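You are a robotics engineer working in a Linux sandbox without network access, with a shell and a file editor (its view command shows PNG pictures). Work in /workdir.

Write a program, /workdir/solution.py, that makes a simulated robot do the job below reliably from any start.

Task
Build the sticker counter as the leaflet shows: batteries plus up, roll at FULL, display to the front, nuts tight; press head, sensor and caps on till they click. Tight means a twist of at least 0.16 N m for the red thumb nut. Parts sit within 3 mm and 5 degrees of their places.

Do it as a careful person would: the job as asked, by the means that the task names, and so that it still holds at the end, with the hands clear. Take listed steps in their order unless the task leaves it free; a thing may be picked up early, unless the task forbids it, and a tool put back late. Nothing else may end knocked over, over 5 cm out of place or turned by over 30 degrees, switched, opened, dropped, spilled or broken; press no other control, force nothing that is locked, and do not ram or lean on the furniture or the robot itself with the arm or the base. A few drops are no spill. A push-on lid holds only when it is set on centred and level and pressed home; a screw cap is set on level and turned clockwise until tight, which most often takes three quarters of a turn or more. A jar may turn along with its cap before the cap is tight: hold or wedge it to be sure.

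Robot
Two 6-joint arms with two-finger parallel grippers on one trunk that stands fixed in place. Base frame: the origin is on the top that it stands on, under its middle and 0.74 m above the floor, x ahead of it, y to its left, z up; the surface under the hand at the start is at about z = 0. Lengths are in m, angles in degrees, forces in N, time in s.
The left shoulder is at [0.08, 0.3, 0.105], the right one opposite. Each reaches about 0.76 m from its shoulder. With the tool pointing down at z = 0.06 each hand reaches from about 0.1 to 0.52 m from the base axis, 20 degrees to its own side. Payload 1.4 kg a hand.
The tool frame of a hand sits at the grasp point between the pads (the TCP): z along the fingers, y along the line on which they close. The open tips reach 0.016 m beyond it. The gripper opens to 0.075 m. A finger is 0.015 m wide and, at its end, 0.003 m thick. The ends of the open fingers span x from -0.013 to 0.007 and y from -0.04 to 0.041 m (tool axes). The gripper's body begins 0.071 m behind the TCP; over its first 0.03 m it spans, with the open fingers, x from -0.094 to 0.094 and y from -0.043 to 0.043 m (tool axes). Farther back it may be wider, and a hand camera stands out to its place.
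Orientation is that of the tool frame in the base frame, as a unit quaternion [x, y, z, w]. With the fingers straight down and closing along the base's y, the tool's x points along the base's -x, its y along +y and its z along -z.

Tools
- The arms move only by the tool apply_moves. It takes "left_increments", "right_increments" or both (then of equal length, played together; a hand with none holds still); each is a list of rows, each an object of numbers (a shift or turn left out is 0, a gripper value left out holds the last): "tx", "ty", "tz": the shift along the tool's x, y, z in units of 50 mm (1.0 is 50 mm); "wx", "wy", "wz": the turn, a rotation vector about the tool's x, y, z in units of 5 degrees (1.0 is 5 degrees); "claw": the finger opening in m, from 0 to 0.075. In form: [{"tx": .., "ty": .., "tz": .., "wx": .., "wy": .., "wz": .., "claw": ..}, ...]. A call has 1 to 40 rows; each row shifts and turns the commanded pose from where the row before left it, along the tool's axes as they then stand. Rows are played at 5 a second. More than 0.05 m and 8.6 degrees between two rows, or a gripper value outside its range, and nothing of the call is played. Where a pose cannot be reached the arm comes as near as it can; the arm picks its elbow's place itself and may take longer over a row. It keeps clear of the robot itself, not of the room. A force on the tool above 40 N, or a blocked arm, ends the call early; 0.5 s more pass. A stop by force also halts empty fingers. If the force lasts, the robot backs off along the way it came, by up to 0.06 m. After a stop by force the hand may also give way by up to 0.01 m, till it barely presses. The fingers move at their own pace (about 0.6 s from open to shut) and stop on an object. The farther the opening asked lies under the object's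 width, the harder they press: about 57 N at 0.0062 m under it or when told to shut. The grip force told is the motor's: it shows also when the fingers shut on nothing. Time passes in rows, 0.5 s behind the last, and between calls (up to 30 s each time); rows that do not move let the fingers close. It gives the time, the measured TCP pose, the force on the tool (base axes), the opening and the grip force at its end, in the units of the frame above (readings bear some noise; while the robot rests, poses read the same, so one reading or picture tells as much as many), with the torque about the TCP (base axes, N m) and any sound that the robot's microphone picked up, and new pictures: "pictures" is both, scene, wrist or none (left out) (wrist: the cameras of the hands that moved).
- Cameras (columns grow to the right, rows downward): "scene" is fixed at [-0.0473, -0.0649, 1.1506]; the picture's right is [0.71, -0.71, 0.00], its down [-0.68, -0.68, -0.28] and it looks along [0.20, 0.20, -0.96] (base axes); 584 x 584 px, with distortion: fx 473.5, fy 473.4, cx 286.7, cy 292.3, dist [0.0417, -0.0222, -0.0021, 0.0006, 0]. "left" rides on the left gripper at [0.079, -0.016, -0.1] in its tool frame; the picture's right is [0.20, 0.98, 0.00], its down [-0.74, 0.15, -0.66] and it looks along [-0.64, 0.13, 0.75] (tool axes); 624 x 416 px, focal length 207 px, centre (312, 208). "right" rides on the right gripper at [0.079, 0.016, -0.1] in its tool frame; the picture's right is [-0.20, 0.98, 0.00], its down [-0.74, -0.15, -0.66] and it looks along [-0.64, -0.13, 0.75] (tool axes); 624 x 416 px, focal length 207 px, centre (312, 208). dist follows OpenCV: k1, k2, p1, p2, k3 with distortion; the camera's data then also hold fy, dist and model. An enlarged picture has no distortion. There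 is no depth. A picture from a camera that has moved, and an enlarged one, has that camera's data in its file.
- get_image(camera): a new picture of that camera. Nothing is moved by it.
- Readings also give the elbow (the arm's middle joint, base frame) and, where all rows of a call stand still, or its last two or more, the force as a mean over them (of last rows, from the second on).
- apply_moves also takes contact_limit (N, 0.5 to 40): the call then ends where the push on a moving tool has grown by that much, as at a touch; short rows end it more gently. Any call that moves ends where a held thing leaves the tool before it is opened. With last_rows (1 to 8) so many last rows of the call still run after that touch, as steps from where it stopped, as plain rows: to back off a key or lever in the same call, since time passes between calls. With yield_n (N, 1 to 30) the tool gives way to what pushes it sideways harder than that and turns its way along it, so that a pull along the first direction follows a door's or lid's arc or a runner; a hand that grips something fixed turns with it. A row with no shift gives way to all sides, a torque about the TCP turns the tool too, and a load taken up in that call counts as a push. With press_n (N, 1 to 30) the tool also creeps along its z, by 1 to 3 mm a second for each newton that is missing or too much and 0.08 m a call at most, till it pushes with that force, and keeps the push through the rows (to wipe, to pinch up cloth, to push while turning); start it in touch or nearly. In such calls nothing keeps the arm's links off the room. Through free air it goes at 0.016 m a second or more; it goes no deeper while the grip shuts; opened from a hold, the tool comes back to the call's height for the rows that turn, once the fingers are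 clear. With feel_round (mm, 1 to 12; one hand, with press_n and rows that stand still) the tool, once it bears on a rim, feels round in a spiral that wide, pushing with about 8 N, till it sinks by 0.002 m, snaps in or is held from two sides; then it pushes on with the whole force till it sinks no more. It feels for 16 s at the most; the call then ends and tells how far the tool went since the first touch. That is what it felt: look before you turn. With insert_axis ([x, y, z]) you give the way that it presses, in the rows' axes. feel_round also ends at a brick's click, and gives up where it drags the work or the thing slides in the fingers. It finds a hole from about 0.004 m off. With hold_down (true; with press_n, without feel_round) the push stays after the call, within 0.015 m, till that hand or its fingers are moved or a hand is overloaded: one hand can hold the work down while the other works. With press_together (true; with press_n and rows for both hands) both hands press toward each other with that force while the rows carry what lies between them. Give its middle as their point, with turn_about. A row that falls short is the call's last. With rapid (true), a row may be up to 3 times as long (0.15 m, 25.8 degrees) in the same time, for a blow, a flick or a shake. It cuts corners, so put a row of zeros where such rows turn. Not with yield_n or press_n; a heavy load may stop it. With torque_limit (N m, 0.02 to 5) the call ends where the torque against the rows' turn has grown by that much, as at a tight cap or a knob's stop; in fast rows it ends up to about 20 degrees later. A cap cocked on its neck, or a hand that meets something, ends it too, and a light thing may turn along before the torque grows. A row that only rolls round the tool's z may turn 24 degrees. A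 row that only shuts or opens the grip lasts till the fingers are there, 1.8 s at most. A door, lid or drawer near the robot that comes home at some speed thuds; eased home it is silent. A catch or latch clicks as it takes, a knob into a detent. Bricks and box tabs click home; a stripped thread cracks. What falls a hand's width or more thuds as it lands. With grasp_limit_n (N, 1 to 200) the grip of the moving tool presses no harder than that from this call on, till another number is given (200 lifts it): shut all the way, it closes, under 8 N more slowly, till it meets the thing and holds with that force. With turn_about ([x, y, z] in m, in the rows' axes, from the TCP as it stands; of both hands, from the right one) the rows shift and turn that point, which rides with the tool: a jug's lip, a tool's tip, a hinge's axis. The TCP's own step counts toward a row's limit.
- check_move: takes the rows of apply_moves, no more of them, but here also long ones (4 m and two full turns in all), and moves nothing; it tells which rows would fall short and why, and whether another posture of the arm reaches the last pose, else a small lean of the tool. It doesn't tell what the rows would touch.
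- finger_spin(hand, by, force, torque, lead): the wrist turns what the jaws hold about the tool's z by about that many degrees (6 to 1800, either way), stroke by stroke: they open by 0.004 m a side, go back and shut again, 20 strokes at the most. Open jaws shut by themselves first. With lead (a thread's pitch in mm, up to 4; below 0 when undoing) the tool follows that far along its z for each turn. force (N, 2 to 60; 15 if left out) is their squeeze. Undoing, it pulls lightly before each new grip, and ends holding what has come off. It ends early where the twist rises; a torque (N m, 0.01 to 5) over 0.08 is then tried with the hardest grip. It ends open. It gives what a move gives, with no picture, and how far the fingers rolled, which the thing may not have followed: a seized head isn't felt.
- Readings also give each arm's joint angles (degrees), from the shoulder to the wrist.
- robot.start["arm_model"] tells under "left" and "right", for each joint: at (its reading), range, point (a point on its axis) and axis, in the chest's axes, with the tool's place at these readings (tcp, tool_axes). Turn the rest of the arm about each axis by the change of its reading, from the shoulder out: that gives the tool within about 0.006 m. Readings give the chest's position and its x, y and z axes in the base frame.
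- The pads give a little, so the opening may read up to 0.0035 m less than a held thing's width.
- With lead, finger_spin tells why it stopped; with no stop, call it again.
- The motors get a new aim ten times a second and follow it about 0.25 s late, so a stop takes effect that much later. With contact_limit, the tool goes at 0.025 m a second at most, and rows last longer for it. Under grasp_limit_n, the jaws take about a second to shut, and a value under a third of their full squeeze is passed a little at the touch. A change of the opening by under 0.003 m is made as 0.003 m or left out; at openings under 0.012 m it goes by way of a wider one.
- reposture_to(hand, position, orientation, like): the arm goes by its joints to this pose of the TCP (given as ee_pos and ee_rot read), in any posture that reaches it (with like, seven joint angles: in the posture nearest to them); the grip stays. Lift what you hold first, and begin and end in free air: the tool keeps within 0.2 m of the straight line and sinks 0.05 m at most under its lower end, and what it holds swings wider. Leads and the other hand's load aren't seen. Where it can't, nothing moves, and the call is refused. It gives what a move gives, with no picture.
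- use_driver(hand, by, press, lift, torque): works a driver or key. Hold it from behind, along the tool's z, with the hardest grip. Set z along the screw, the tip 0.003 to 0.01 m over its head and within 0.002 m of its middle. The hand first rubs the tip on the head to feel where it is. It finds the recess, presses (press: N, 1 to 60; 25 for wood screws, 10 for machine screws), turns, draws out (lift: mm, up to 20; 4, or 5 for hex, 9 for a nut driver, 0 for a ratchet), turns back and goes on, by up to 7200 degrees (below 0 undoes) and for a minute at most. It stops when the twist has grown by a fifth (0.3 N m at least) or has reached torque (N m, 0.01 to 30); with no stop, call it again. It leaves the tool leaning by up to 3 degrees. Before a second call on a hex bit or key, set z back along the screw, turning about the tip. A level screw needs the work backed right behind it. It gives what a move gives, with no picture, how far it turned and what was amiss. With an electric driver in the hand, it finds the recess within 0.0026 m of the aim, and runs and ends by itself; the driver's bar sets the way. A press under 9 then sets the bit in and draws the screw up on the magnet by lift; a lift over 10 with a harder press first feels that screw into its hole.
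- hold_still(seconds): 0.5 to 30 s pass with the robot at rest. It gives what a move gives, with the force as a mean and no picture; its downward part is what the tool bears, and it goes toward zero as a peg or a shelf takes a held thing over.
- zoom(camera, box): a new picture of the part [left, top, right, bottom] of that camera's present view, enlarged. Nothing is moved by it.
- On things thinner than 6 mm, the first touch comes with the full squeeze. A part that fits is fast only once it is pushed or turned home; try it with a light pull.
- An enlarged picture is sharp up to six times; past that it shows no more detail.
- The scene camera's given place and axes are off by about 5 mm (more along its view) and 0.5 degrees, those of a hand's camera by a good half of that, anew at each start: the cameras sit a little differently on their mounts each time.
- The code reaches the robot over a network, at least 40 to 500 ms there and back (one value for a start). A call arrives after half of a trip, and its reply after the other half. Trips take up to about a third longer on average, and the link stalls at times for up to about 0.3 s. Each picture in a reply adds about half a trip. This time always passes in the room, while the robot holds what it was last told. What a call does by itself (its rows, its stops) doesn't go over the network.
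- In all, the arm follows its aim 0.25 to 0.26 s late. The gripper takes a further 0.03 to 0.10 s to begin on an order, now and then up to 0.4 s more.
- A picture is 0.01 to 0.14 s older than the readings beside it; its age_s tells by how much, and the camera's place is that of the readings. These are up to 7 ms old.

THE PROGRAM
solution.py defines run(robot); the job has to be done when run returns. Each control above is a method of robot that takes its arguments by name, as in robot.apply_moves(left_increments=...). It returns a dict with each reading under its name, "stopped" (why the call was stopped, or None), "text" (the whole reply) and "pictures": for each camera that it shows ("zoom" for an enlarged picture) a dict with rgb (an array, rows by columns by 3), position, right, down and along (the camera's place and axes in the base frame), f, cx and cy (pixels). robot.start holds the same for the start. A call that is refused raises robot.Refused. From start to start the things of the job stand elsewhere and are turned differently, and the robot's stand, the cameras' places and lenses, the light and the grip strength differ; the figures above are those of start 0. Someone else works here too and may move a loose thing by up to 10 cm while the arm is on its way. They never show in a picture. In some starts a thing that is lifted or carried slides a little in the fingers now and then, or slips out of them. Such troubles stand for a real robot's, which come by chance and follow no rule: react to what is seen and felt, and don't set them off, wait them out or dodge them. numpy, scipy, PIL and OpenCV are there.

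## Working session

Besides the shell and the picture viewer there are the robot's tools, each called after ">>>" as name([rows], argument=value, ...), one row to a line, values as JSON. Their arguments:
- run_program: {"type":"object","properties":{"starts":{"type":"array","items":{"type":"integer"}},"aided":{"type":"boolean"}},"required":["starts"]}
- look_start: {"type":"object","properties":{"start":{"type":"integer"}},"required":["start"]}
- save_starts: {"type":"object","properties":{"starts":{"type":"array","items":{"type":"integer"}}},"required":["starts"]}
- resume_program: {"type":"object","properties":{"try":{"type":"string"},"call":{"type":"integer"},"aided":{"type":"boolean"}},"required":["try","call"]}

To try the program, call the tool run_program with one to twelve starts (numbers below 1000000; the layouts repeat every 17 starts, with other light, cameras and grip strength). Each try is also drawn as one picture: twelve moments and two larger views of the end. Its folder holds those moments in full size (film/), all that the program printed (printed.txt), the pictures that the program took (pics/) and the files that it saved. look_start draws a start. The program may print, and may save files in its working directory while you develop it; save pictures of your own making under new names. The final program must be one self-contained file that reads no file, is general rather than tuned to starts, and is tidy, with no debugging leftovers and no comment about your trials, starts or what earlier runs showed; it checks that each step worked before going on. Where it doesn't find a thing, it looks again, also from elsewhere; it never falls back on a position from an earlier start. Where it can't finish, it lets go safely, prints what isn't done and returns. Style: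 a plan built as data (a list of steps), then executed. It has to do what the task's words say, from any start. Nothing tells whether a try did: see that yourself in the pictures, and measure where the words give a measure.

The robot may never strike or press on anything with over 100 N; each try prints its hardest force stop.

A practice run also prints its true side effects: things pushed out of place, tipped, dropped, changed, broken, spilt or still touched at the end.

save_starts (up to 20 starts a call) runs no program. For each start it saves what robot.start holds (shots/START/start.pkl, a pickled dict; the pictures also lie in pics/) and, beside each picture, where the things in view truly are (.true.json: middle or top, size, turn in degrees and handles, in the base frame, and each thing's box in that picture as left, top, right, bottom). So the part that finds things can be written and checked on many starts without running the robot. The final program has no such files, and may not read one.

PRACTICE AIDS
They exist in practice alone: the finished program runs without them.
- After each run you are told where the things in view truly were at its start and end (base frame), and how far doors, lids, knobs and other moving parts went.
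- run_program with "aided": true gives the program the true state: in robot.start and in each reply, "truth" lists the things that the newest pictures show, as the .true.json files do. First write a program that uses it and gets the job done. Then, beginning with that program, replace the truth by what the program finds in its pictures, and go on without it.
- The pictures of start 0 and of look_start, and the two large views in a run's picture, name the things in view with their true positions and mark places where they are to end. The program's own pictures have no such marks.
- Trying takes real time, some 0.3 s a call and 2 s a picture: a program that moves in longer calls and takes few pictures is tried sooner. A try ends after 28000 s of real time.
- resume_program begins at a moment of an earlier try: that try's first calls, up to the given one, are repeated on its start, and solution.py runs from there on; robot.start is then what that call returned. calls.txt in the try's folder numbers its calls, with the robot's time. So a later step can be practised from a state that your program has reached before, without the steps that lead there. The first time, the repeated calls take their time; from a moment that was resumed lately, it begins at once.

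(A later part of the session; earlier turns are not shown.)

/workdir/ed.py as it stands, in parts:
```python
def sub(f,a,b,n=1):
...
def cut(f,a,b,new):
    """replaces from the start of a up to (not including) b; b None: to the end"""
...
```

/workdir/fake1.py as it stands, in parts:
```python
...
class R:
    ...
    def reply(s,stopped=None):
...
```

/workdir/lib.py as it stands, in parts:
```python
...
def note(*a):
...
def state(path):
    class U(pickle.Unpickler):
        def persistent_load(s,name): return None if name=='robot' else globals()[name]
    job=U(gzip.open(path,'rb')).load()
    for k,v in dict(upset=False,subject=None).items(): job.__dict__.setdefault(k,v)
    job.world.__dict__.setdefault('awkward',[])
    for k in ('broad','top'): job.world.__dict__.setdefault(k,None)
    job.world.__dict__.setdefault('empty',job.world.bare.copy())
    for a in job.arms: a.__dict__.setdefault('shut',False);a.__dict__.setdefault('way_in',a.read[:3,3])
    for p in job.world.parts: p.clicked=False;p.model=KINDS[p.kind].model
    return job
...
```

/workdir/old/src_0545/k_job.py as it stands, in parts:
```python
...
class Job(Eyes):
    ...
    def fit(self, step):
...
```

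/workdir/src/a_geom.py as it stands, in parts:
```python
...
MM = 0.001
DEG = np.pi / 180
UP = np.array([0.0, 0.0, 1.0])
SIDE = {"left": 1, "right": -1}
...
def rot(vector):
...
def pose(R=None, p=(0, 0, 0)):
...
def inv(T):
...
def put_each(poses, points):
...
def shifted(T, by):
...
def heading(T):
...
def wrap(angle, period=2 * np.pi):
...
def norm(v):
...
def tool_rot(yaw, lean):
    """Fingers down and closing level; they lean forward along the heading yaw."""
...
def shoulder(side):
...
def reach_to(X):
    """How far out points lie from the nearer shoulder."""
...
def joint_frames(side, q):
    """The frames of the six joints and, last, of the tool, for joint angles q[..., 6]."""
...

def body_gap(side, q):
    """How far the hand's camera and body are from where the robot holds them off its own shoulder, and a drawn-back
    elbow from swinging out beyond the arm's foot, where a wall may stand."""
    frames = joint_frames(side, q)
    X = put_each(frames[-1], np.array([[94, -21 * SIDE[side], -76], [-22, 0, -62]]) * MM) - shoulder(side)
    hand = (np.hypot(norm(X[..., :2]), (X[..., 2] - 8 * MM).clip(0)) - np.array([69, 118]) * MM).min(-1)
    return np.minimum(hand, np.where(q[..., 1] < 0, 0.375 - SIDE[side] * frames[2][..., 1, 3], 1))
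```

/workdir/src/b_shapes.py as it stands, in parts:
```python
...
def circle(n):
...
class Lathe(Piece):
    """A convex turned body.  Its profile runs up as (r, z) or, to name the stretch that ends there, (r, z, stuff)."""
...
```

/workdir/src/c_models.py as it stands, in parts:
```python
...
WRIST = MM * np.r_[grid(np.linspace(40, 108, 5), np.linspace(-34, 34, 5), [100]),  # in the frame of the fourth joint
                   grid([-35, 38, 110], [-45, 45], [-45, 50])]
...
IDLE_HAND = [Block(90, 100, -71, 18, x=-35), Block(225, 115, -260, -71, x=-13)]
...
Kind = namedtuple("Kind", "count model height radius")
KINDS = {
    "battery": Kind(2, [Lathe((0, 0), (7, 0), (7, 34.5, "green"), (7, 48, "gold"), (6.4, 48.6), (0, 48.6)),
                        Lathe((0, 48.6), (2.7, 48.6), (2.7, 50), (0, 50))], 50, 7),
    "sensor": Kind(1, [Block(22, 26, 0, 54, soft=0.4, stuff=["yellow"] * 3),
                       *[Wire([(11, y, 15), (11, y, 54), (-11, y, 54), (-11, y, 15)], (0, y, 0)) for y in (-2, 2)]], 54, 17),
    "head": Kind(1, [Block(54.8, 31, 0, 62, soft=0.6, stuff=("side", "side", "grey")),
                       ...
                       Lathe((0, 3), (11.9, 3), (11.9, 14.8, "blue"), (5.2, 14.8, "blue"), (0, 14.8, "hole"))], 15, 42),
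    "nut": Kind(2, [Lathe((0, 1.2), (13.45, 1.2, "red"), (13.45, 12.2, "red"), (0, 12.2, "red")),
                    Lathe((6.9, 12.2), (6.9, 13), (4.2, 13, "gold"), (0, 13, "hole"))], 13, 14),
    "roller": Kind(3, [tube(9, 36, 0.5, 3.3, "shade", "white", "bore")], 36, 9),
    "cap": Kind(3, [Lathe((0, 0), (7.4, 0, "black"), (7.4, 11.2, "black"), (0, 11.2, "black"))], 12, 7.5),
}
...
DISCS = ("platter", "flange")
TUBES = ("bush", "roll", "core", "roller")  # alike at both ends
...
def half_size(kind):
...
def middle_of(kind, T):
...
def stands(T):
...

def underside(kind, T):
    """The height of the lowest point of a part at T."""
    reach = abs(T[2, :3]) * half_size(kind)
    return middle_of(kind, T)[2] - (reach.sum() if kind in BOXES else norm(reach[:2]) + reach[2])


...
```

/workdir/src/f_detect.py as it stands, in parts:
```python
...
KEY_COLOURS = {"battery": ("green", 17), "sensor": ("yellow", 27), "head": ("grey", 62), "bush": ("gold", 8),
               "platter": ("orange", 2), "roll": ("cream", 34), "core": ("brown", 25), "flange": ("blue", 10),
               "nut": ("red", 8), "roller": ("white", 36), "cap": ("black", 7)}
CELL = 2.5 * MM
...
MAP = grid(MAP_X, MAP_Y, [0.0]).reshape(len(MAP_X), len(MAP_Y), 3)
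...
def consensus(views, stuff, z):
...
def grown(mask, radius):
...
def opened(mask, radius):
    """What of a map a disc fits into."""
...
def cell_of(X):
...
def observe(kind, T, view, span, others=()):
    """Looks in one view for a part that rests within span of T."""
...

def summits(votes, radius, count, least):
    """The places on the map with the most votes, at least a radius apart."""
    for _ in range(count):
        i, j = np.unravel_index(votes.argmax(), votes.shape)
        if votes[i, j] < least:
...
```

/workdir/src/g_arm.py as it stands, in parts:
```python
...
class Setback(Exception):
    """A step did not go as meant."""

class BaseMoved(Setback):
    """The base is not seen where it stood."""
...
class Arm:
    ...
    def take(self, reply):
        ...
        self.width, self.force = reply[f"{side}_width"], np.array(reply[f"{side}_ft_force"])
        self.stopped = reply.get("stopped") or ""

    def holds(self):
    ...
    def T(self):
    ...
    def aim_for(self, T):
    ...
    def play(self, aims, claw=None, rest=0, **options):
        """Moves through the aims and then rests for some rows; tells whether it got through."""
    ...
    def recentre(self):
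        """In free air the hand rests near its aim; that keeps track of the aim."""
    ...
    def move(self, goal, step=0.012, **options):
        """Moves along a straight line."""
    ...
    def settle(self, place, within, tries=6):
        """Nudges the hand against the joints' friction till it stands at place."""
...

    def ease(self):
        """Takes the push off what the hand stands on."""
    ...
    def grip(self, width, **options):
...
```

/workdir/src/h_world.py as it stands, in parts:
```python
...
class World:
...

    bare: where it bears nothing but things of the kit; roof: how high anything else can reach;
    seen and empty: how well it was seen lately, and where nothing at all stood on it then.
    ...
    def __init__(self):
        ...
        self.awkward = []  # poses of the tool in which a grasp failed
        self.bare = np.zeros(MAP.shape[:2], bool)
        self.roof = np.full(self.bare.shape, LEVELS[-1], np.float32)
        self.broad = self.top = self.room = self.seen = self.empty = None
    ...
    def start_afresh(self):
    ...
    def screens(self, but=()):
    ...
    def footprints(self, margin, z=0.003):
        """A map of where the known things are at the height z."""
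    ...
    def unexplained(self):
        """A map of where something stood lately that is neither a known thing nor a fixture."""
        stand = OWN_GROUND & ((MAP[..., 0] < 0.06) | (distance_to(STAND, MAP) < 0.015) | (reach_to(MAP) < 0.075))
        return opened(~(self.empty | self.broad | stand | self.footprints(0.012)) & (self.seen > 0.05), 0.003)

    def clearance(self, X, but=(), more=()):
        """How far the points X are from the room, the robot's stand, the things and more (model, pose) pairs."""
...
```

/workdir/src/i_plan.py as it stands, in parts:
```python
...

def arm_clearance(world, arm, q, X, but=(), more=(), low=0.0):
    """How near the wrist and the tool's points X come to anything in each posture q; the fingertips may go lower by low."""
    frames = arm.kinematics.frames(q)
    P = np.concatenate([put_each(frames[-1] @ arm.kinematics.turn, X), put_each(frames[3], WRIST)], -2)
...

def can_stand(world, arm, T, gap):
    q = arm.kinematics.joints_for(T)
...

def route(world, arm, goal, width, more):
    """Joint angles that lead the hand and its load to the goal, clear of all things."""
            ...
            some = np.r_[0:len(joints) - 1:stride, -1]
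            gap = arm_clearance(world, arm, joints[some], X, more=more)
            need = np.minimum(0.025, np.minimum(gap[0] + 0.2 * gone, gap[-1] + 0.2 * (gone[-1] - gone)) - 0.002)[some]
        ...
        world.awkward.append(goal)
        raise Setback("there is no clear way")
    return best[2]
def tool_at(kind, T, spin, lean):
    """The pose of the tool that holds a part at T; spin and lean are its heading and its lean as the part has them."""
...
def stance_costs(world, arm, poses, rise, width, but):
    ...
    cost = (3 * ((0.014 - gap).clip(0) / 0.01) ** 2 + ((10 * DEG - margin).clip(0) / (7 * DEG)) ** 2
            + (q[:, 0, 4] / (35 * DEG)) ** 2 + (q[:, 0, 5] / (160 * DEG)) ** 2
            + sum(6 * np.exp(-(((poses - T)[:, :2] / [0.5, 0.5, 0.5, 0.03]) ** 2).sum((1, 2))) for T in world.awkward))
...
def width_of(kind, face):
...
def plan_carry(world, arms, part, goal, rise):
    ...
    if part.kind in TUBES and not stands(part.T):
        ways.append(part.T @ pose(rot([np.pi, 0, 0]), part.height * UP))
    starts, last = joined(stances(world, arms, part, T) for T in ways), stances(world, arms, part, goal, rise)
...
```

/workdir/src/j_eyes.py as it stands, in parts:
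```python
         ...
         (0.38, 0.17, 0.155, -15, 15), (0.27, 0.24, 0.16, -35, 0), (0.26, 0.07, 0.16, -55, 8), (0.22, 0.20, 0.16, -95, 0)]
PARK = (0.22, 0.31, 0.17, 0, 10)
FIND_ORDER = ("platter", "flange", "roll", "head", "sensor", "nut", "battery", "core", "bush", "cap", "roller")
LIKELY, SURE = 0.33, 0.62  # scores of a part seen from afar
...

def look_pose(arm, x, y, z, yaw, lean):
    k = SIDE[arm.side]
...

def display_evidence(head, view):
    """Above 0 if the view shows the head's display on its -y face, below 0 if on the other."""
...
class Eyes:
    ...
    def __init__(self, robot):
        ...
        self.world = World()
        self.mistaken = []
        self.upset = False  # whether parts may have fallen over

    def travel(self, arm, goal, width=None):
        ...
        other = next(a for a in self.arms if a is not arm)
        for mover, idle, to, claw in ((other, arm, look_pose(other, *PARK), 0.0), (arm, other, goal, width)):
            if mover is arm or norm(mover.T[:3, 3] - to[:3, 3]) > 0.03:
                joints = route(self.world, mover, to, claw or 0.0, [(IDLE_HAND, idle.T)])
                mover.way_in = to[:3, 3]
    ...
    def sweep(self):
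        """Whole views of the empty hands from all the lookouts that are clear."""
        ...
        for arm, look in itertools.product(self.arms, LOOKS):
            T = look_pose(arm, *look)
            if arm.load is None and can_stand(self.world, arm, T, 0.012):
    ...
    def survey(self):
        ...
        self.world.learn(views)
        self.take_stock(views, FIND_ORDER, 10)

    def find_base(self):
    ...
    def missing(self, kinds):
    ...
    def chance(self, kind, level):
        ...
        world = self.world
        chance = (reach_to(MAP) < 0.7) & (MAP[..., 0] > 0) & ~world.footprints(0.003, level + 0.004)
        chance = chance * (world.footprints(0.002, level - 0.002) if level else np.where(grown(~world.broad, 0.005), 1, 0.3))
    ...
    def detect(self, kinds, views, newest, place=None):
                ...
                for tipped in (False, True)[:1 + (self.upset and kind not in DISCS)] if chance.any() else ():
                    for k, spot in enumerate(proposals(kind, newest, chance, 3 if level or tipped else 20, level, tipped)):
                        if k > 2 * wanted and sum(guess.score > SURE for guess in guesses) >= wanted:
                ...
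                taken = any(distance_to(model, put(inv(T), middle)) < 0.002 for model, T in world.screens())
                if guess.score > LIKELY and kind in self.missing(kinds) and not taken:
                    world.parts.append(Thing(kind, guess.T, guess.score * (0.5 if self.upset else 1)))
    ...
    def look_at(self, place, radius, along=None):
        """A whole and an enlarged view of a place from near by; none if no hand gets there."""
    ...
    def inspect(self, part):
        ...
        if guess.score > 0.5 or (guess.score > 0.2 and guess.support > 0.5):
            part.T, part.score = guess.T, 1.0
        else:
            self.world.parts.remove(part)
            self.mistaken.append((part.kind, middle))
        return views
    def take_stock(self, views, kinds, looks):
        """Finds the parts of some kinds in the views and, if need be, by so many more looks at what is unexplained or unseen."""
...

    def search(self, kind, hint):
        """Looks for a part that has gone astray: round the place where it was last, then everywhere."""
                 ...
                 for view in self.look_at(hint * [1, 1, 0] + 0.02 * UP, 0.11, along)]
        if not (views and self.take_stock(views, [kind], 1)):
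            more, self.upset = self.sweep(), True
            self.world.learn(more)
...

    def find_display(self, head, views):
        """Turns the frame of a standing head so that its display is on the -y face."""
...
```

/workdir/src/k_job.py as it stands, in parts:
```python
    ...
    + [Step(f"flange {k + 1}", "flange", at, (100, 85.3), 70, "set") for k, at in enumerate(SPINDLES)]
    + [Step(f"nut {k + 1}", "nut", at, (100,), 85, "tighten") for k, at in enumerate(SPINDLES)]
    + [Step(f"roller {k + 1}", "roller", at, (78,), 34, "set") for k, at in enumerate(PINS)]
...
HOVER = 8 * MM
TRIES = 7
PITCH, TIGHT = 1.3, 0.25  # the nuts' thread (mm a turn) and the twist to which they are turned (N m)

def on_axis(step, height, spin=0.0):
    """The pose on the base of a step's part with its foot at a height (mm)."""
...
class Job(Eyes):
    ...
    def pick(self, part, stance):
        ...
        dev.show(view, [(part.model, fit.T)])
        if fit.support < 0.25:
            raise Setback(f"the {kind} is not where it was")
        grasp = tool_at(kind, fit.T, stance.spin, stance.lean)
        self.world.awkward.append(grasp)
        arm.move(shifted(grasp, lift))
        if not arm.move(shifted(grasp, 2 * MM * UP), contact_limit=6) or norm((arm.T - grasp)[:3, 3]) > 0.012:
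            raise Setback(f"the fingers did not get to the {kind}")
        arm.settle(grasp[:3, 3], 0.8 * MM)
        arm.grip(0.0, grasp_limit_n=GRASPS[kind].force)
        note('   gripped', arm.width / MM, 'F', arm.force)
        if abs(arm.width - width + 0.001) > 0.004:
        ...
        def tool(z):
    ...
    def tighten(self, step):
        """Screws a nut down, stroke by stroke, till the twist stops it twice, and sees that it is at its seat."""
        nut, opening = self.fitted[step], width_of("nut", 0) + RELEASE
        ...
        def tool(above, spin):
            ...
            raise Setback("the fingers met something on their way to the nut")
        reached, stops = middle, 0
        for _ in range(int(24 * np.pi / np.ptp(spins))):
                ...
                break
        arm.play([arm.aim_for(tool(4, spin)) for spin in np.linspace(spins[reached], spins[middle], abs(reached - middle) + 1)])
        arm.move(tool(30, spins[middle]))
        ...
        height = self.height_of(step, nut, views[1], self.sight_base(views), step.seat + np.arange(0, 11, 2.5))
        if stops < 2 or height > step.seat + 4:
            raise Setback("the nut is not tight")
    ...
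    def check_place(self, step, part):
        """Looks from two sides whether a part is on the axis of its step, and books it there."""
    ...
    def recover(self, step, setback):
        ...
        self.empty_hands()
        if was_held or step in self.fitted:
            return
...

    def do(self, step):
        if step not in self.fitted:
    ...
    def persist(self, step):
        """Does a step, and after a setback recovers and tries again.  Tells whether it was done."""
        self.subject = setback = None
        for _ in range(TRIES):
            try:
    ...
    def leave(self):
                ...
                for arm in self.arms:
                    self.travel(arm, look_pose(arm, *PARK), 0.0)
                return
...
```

```bash
cd /workdir; cat > e.py <<'E'
from ed import *
# models
cut('c_models.py','    "nut": Kind(','    "roller"','''    "nut": Kind(2, [Lathe((0, 0), (4.2, 0, "hole"), (6.9, 0, "gold"), (6.9, 2.8), (0, 2.8)),
                    Lathe((0, 2.8), (13.05, 2.8, "red"), (13.05, 12.6, "red"), (0, 12.6, "red")),
                    Lathe((6.9, 12.6), (6.9, 13.2), (4.2, 13.2, "gold"), (0, 13.2, "hole"))], 13.2, 14),
''')
sub('c_models.py','Lathe((0, 0), (7.4, 0, "black"), (7.4, 11.2, "black"), (0, 11.2, "black"))], 12','Lathe((0, 0), (3.7, 0), (7.4, 0, "black"), (7.4, 11.2, "black"), (0, 11.2, "black"))], 12')
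sub('c_models.py','''def underside(kind, T):''','''def overturned(kind, T):
    return T @ pose(rot([0, np.pi, 0]), 2 * half_size(kind)[2] * UP)


def underside(kind, T):''')
sub('i_plan.py','ways.append(part.T @ pose(rot([np.pi, 0, 0]), part.height * UP))','ways.append(overturned(part.kind, part.T))')
# body
cut('a_geom.py','\ndef body_gap',None,'''def body_gap(side, q):
    """How far the hand's camera and body are from where the robot holds them off its own shoulder, the arm from the
    mast, and a drawn-back elbow from swinging out beyond the arm's foot, where a wall may stand."""
    frames, foot = joint_frames(side, q), shoulder(side)
    X = put_each(frames[-1], np.array([[94, -21 * SIDE[side], -76], [-22, 0, -62]]) * MM) - foot
    hand = (np.hypot(norm(X[..., :2]), (X[..., 2] - 8 * MM).clip(0)) - np.array([69, 118]) * MM).min(-1)
    mast = norm(np.linspace(foot[:2], frames[3][..., :2, 3], 16, axis=-2)).min(-1) - 0.072
    return np.min([hand, mast, np.where(q[..., 1] < 0, 0.375 - SIDE[side] * frames[2][..., 1, 3], 1)], 0)

''')
sub('a_geom.py','np.linspace(foot[:2], frames[3][..., :2, 3], 16, axis=-2)','np.linspace(foot[:2], frames[3][..., :2, 3], 16)')
sub('a_geom.py','16)).min(-1) - 0.072','16)).min(0) - 0.072')
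# the idle hand
sub('j_eyes.py','PARK = (0.22, 0.31, 0.17, 0, 10)\n','')
cut('j_eyes.py','def look_pose','def display_evidence','')
sub('j_eyes.py','look_pose(other, *PARK)','look_pose(other.side, *PARK)')
sub('j_eyes.py','look_pose(arm, *look)','look_pose(arm.side, *look)',0)
sub('k_job.py','look_pose(arm, *PARK)','look_pose(arm.side, *PARK)')
sub('j_eyes.py','claw or 0.0, [(IDLE_HAND, idle.T)])','claw or 0.0, idle.T)')
cut('i_plan.py','\n\ndef arm_clearance','def can_stand','''PARK = (0.22, 0.31, 0.17, 0, 10)  # where the left hand waits (x, y, z in m, heading and lean in degrees)


def look_pose(side, x, y, z, yaw, lean):
    """A pose of the left hand, mirrored for the right one."""
    return pose(tool_rot(SIDE[side] * yaw * DEG, lean * DEG), (x, SIDE[side] * y, z))


def arm_clearance(world, arm, q, X, but=(), idle=None, low=0.0):
    """How near the wrist and the tool's points X come to anything in each posture q; the fingertips may go lower by low.
    The other hand is at the pose idle, or else parked."""
    if idle is None:
        idle = look_pose("left" if arm.side == "right" else "right", *PARK)
    frames = arm.kinematics.frames(q)
    P = np.concatenate([put_each(frames[-1] @ arm.kinematics.turn, X), put_each(frames[3], WRIST)], -2)
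    over_table = P[..., 2] + np.r_[low * (X[:, 2] > -0.03), np.zeros(len(WRIST))]
    return np.minimum(np.minimum(world.clearance(P, but, [(IDLE_HAND, idle)]), over_table).min(-1), body_gap(arm.side, q))


''')
sub('i_plan.py','def route(world, arm, goal, width, more):','def route(world, arm, goal, width, idle):')
sub('i_plan.py','X, more=more)','X, idle=idle)')
sub('i_plan.py','raise Setback("there is no clear way")','raise Awkward("there is no clear way")')
sub('i_plan.py','''+ (q[:, 0, 4] / (35 * DEG)) ** 2 +''','''+ ((q[:, 0, 2] - 137 * DEG).clip(0) / (3 * DEG)) ** 2 + (q[:, 0, 4] / (35 * DEG)) ** 2 +''')
sub('g_arm.py','''class BaseMoved(Setback):''','''class Awkward(Setback):
    """An arm can't do it the way that was planned; nothing has been disturbed."""


class PartMoved(Setback):
    """A part is not seen where it stood."""


class BaseMoved(Setback):''')
sub('g_arm.py','''        self.stopped = reply.get("stopped") or ""
''','''        self.twist = reply[f"{side}_moment"][2]
        self.stopped, self.short = reply.get("stopped") or "", "out of reach" in reply.get("text", "")
''')
sub('g_arm.py','''    def ease(self):''','''    def wring(self, aims, twist):
        """Turns clockwise aim by aim, and never back, till the twist that it reads at rest is so great."""
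        for aim in aims:
            self.play([aim])
            if self.twist > twist:
                return True
        return False

    def ease(self):''')
cut('k_job.py','''        if fit.support < 0.25:''','''        arm.settle(grasp''','''        if fit.support < 0.25:
            raise PartMoved(f"the {kind} is not where it was")
        grasp = tool_at(kind, fit.T, stance.spin, stance.lean)
        self.world.awkward.append(grasp)
        for goal, options in ((shifted(grasp, lift), {}), (shifted(grasp, 2 * MM * UP), {"contact_limit": 6})):
            if not arm.move(goal, **options):
                raise Setback(f"the fingers met something on their way to the {kind}")
            if arm.short and norm((arm.T - goal)[:3, 3]) > min(2 + 2 * len(self.world.awkward), 9) * MM:
                raise Awkward(f"the hand can't get to the {kind} this way")
''')
# nuts
sub('k_job.py','(100,), 85, "tighten")','(100,), 86, "tighten")')
sub('k_job.py','PITCH, TIGHT = 1.3, 0.25  # the nuts\' thread (mm a turn) and the twist to which they are turned (N m)','''PITCH = 1.3  # of the nuts' thread (mm a turn)
SNUG, TIGHT = 0.2, 0.38  # the twists (N m) at which a nut is at its seat and, with the joints' friction, surely tight''')
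sub('k_job.py','''"""Screws a nut down, stroke by stroke, till the twist stops it twice, and sees that it is at its seat."""''','''"""Screws a nut down stroke by stroke, tightens it in small steps, and sees that it is at its seat."""''')
cut('k_job.py','        reached, stops = middle, 0','        arm.play([arm.aim_for(tool(4','''        reached, snug, tight = middle, False, False
        for _ in range(int(24 * np.pi / np.ptp(spins))):
            arm.play([arm.aim_for(tool(3, spin)) for spin in spins[reached::-1]])
            arm.recentre()
            arm.settle(tool(3, spins[0])[:3, 3], 1.2 * MM)
            arm.grip(0.0, grasp_limit_n=40 if snug else 20)
            if abs(arm.width - width_of("nut", 0)) > 4 * MM:
                raise Setback("the fingers missed the nut")
            turns = np.arange(3, 90, 3) * DEG if snug else spins[0] - spins[1:]
            aims = [arm.aim_for(tool(2.5 + PITCH * turn / (2 * np.pi) * -1, spins[0] - turn)) for turn in turns[turns <= np.ptp(spins)]]
            if snug:
                snug = tight = arm.wring(aims, TIGHT)
            else:
                snug = not arm.play(aims, torque_limit=SNUG)
            reached = int(abs(wrap(spins - heading(inv(base) @ arm.T) + np.pi)).argmin())
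            note('   stroke', reached, 'twist %.2f' % arm.twist, (arm.T - tool(3, spins[reached]))[:3, 3] / MM, arm.force)
            arm.grip(opening)
            if tight:
                break
''')
sub('k_job.py','2.5 + PITCH * turn / (2 * np.pi) * -1','2.5 - PITCH * turn / (2 * np.pi)')
sub('k_job.py','if stops < 2 or height','if not tight or height')
# search
cut('f_detect.py','def summits',None,'''def blots(votes, kind, chance, count):
    """The likeliest places at which a map of votes has a blot of the size of a part."""
    radius, places = KINDS[kind].radius * MM, []
    votes = chance * (cv2.GaussianBlur(votes, (0, 0), 0.6 * min(radius, 0.03) / CELL) - cv2.GaussianBlur(votes, (0, 0), 2 * radius / CELL))
    while len(places) < count and votes.max() > 0.01:
        i, j = np.unravel_index(votes.argmax(), votes.shape)
        places.append(MAP[i, j])
        cv2.circle(votes, (int(j), int(i)), int((1.5 * radius + 0.008) / CELL), 0, -1)
    return places


def proposals(kind, views, unexplained, chance, level, tipped):
    """Places on a level at which the views agree on the key colour of a kind, or something unknown stands."""
    stuff, z = KEY_COLOURS[kind]
    votes = consensus(views, stuff, level + (1.4 * half_size(kind)[1] if tipped else z * MM))
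    coloured = blots(votes, kind, chance, 2 if level or tipped else 16)
    unknown = blots(np.float32(unexplained), kind, chance, 0 if level else 2 if tipped else 10)
    return [place + level * UP for place in coloured[:7] + unknown + coloured[7:]]


def end_evidence(kind, T, view, others):
    """Above 0 if a close view shows the ends of a part as the pose T has them, below 0 if the other way round."""
    seen = [observe(kind, way, view, 4 * MM, others) for way in (T, overturned(kind, T))]
    this, other = (s.score / min(1, s.fit.support / 0.65 + 1e-6) * max(s.fit.support - 0.33, 0.01) * s.fit.count for s in seen)
    note('   ends %.1f %.1f' % (this, other))
    return (this - other) / (this + other + 1)
''')
sub('j_eyes.py','proposals(kind, newest, chance, 3 if level or tipped else 20, level, tipped)','proposals(kind, newest, world.unexplained(), chance, level, tipped)')
sub('j_eyes.py','''chance = (reach_to(MAP) < 0.7) & (MAP[..., 0] > 0) & ~world.footprints(0.003, level + 0.004)''','''chance = (reach_to(MAP) < 0.7) & (MAP[..., 0] > 0) & ~world.clutter & ~world.footprints(0.003, level + 0.004)''')
sub('j_eyes.py','''kind in self.missing(kinds) and not taken:''','''kind in self.missing(kinds) and not taken and not world.clutter[cell_of(middle)]:''')
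sub('j_eyes.py','''        self.take_stock(views, FIND_ORDER, 10)
''','''        if self.take_stock(views, FIND_ORDER, 10):
            self.world.clutter = self.world.unexplained() & ~self.world.bare
''')
sub('h_world.py','''        self.bare = np.zeros(MAP.shape[:2], bool)
''','''        self.bare, self.clutter = np.zeros((2, *MAP.shape[:2]), bool)
''')
sub('h_world.py','bare: where it bears nothing but things of the kit; roof: how high anything else can reach;','bare: where it bears nothing but things of the kit; clutter: where small things of other kinds stand;\n    roof: how high anything but the kit can reach;')
sub('h_world.py','''        return opened(~(self.empty | self.broad | stand | self.footprints(0.012)) & (self.seen > 0.05), 0.003)''','''        known = self.empty | self.broad | grown(self.clutter, 0.005) | stand | self.footprints(0.012)
        return opened(~known & (self.seen > 0.05), 0.003)''')
sub('j_eyes.py','''            part.T, part.score = guess.T, 1.0
''','''            part.T, part.score = guess.T, 1.0
            if self.upset and part.kind not in TUBES + DISCS:
                self.find_ends(part, views[1])
''')
sub('j_eyes.py','''    def find_display(self''','''    def find_ends(self, part, view):
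        """Turns the frame of a part that has fallen so that its ends are the right way round."""
        others = self.world.screens([part])
        evidence = end_evidence(part.kind, part.T, view, others)
        if abs(evidence) < 0.15:
            along = None if abs(part.T[2, 2]) > 0.5 else part.T[:3, 2]
            for view in self.look_at(middle_of(part.kind, part.T), max(half_size(part.kind)) + 0.02, along)[1:]:
                evidence += end_evidence(part.kind, part.T, view, others)
        if evidence < -0.05 * part.T[2, 2]:
            part.T = overturned(part.kind, part.T)

    def find_display(self''')
cut('j_eyes.py','    def search(self','        if not (views and','''    def search(self, kind):
        """Looks for a part that has gone astray: round the place where it was last, then everywhere."""
        self.world.start_afresh()
        views = [view for along in (None, *np.eye(3)[:2]) if kind in self.last_seen
                 for view in self.look_at(self.last_seen[kind] * [1, 1, 0] + 0.02 * UP, 0.11, along)]
''')
sub('j_eyes.py','more, self.upset = self.sweep(), True','more, self.upset = self.sweep(), kind in self.last_seen')
sub('j_eyes.py','''        self.mistaken = []
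        self.upset = False  # whether parts may have fallen over''','''        self.mistaken, self.last_seen = [], {}
        self.upset = False  # whether the part that is sought may have fallen over''')
cut('k_job.py','''        if was_held or step in self.fitted:''','''    def do(self''','''        if was_held or step in self.fitted or isinstance(setback, Awkward):
            return
        self.upset = part is not None and not (isinstance(setback, PartMoved) and stands(part.T))
        if part in world.parts:
            part.grip, self.last_seen[part.kind] = None, middle_of(part.kind, part.T)
            world.parts.remove(part)
            if norm((inv(world.base.T @ on_axis(step, 0)) @ part.T)[:2, 3]) < 0.03 and self.check_place(step, part):
                return
        self.search(step.kind)

''')
sub('k_job.py','''        self.subject = setback = None
''','''        self.subject, setback, self.world.awkward = None, None, []
''')
sub('k_job.py','TRIES = 7','TRIES = 10')
E
python3 e.py && sed -i "s/job.world.__dict__.setdefault('awkward',\[\])/job.world.__dict__.setdefault('awkward',[]);job.world.__dict__.setdefault('clutter',job.world.bare\&False);job.__dict__.setdefault('last_seen',{})/" lib.py; sed -n '/def recover/,/def do/p' src/k_job.py; cat smoke.py | head -40
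```

```text
    def recover(self, step, setback):
        """Empties the hands and finds out where the base and the step's part are now."""
        world, part = self.world, self.subject
        if isinstance(setback, BaseMoved):
            for arm in self.arms:
                arm.back_out()
            self.find_base()
        was_held = any(arm.holds() for arm in self.arms)
        self.empty_hands()
        if was_held or step in self.fitted or isinstance(setback, Awkward):
            return
        self.upset = part is not None and not (isinstance(setback, PartMoved) and stands(part.T))
        if part in world.parts:
            part.grip, self.last_seen[part.kind] = None, middle_of(part.kind, part.T)
            world.parts.remove(part)
            if norm((inv(world.base.T @ on_axis(step, 0)) @ part.T)[:2, 3]) < 0.03 and self.check_place(step, part):
                return
        self.search(step.kind)

    def do(self, step):
from lib import *
import sys,time
r=Replay(sys.argv[1]);t=time.time()
try: run(r) if 0 else (lambda j:(j.survey(),[j.fit(s) for s in PLAN]))(Job(r))
except Replay.End as e: print('end',e,r.i,time.time()-t)
```

```bash
cd /workdir && ls && wc -l src/* && cat mk.sh && cat lib.py
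```

```text
c1.py
c3.py
chk.py
close_raw.pkl
d1.py
dev.py
disp.py
ds.py
e.py
ed.py
exp_head.py
f.sh
fake0.py
fake1.py
geo2.py
geo5.py
grab.py
kin.py
lib.py
m1.py
mk.sh
mont.py
n.sh
old
pics
rec.py
runs
shots
smoke.py
solution.py
src
st.py
start0
sv.py
t.py
t2.py
tq.py
v
w1.py
x1.py
x2.py
x3.py
   156 src/a_geom.py
   172 src/b_shapes.py
   128 src/c_models.py
   126 src/d_fit.py
   148 src/e_calib.py
   252 src/f_detect.py
   184 src/g_arm.py
   142 src/h_world.py
   262 src/i_plan.py
   247 src/j_eyes.py
   377 src/k_job.py
    14 src/l_run.py
  2208 total
#!/bin/bash
# mk.sh [LAST [STATE]]: development build
cd /workdir; cat src/[a-y]_*.py rec.py > solution.py
echo "dev.LAST = ${1:-20}" >> solution.py
[ -n "$2" ] && echo "dev.STATE = '$2'" >> solution.py
python3 -c "import ast;ast.parse(open('solution.py').read())"
# loads the parts in src/ into one namespace for offline work
import glob as _g
from dev import *
class dev:
    show=staticmethod(lambda *a:0);setback=staticmethod(lambda *a:0)
def note(*a):
    if 'heard' not in str(a[0]): print(*[('%.3g' % x) if isinstance(x, float) else x for x in a])
for _f in sorted(_g.glob('/workdir/src/[a-y]_*.py')): exec(compile(open(_f).read(),_f,'exec'))
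from mont import mont
def draw(view,model,T,sc=1,col=(255,0,0),im=None,px=4,others=()):
    im=cv2.resize(view.rgb.astype(np.uint8),None,fx=sc,fy=sc,interpolation=cv2.INTER_CUBIC) if im is None else im
    for u in outline(model,T,view,px,others).uv: cv2.circle(im,tuple(np.round(((u+.5)*sc-.5)*16).astype(int)),10,col,-1,cv2.LINE_AA,4)
    return im
import gzip
def state(path):
    class U(pickle.Unpickler):
        def persistent_load(s,name): return None if name=='robot' else globals()[name]
    job=U(gzip.open(path,'rb')).load()
    for k,v in dict(upset=False,subject=None).items(): job.__dict__.setdefault(k,v)
    job.world.__dict__.setdefault('awkward',[]);job.world.__dict__.setdefault('clutter',job.world.bare&False);job.__dict__.setdefault('last_seen',{})
    for k in ('broad','top'): job.world.__dict__.setdefault(k,None)
    job.world.__dict__.setdefault('empty',job.world.bare.copy())
    for a in job.arms: a.__dict__.setdefault('shut',False);a.__dict__.setdefault('way_in',a.read[:3,3])
    for p in job.world.parts: p.clicked=False;p.model=KINDS[p.kind].model
    return job
def views_of(d,job,first=0):
    """call number -> view, as the program had it"""
    st,log=load(d,False);A={a.side:a for a in job.arms};V={}
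    for a in job.arms: a.take(st)
    for i,(n,kw,r) in enumerate(log):
        if isinstance(r,str): continue
        if 'left_ee_pos' in r:
            for a in job.arms: a.take(r)
        if n in('zoom','get_image') and kw['camera'] in A and i+1>=first:
            a=A[kw['camera']];p=list(r['pictures'].values())[0];v=View(dict(p,rgb=rd(p['file'])));v.arm=a;v.read=a.read;v.T=a.kinematics.camera(v);v.screens=[(hand_screen(a.width),inv(a.kinematics.mount))];v.enlarged=n=='zoom';v.tool=v.T@inv(a.kinematics.mount);v.width=a.width
            V[i+1]=v
    return V,log
def up(im): return np.ascontiguousarray(im[::-1,::-1])
U6=np.repeat([DEG,MM],3)

def cases(pattern,tag):
    """recorded close-range measurements, with the world as it was"""
    for d in sorted(glob.glob('/workdir/runs/'+pattern)):
        job=state(d+'/state00.pkl');A={a.side:a for a in job.arms};w=job.world
        for c in pickle.load(open(d+'/close.pkl','rb')):
            if c['tag']!=tag: continue
            w.base.T=c['base'];w.parts=[]
            for kind,T,seat,grip in c['parts']: p=Thing(kind,T);p.seat=seat;p.grip=grip;w.parts.append(p)
            c['part']=w.parts[c['subject']] if c['subject'] is not None else None
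            def make(x):
                a=A[x['side']];v=View(dict(x['pic'],rgb=rd('/workdir/'+x['pic']['file'])));v.arm=a;a.read=v.read=x['read'];a.width=x['width'];v.T=a.kinematics.camera(v)
                v.screens=[(hand_screen(a.width),inv(a.kinematics.mount))];v.enlarged=v.f>230;v.white=table_colour(v,w.screens(),a.white);return v
            c['id']='%s:%d'%(d.split('start')[1],c['views'][-1]['call']);c['get']=lambda c=c:[make(x) for x in c['views']]
            yield c,job
```

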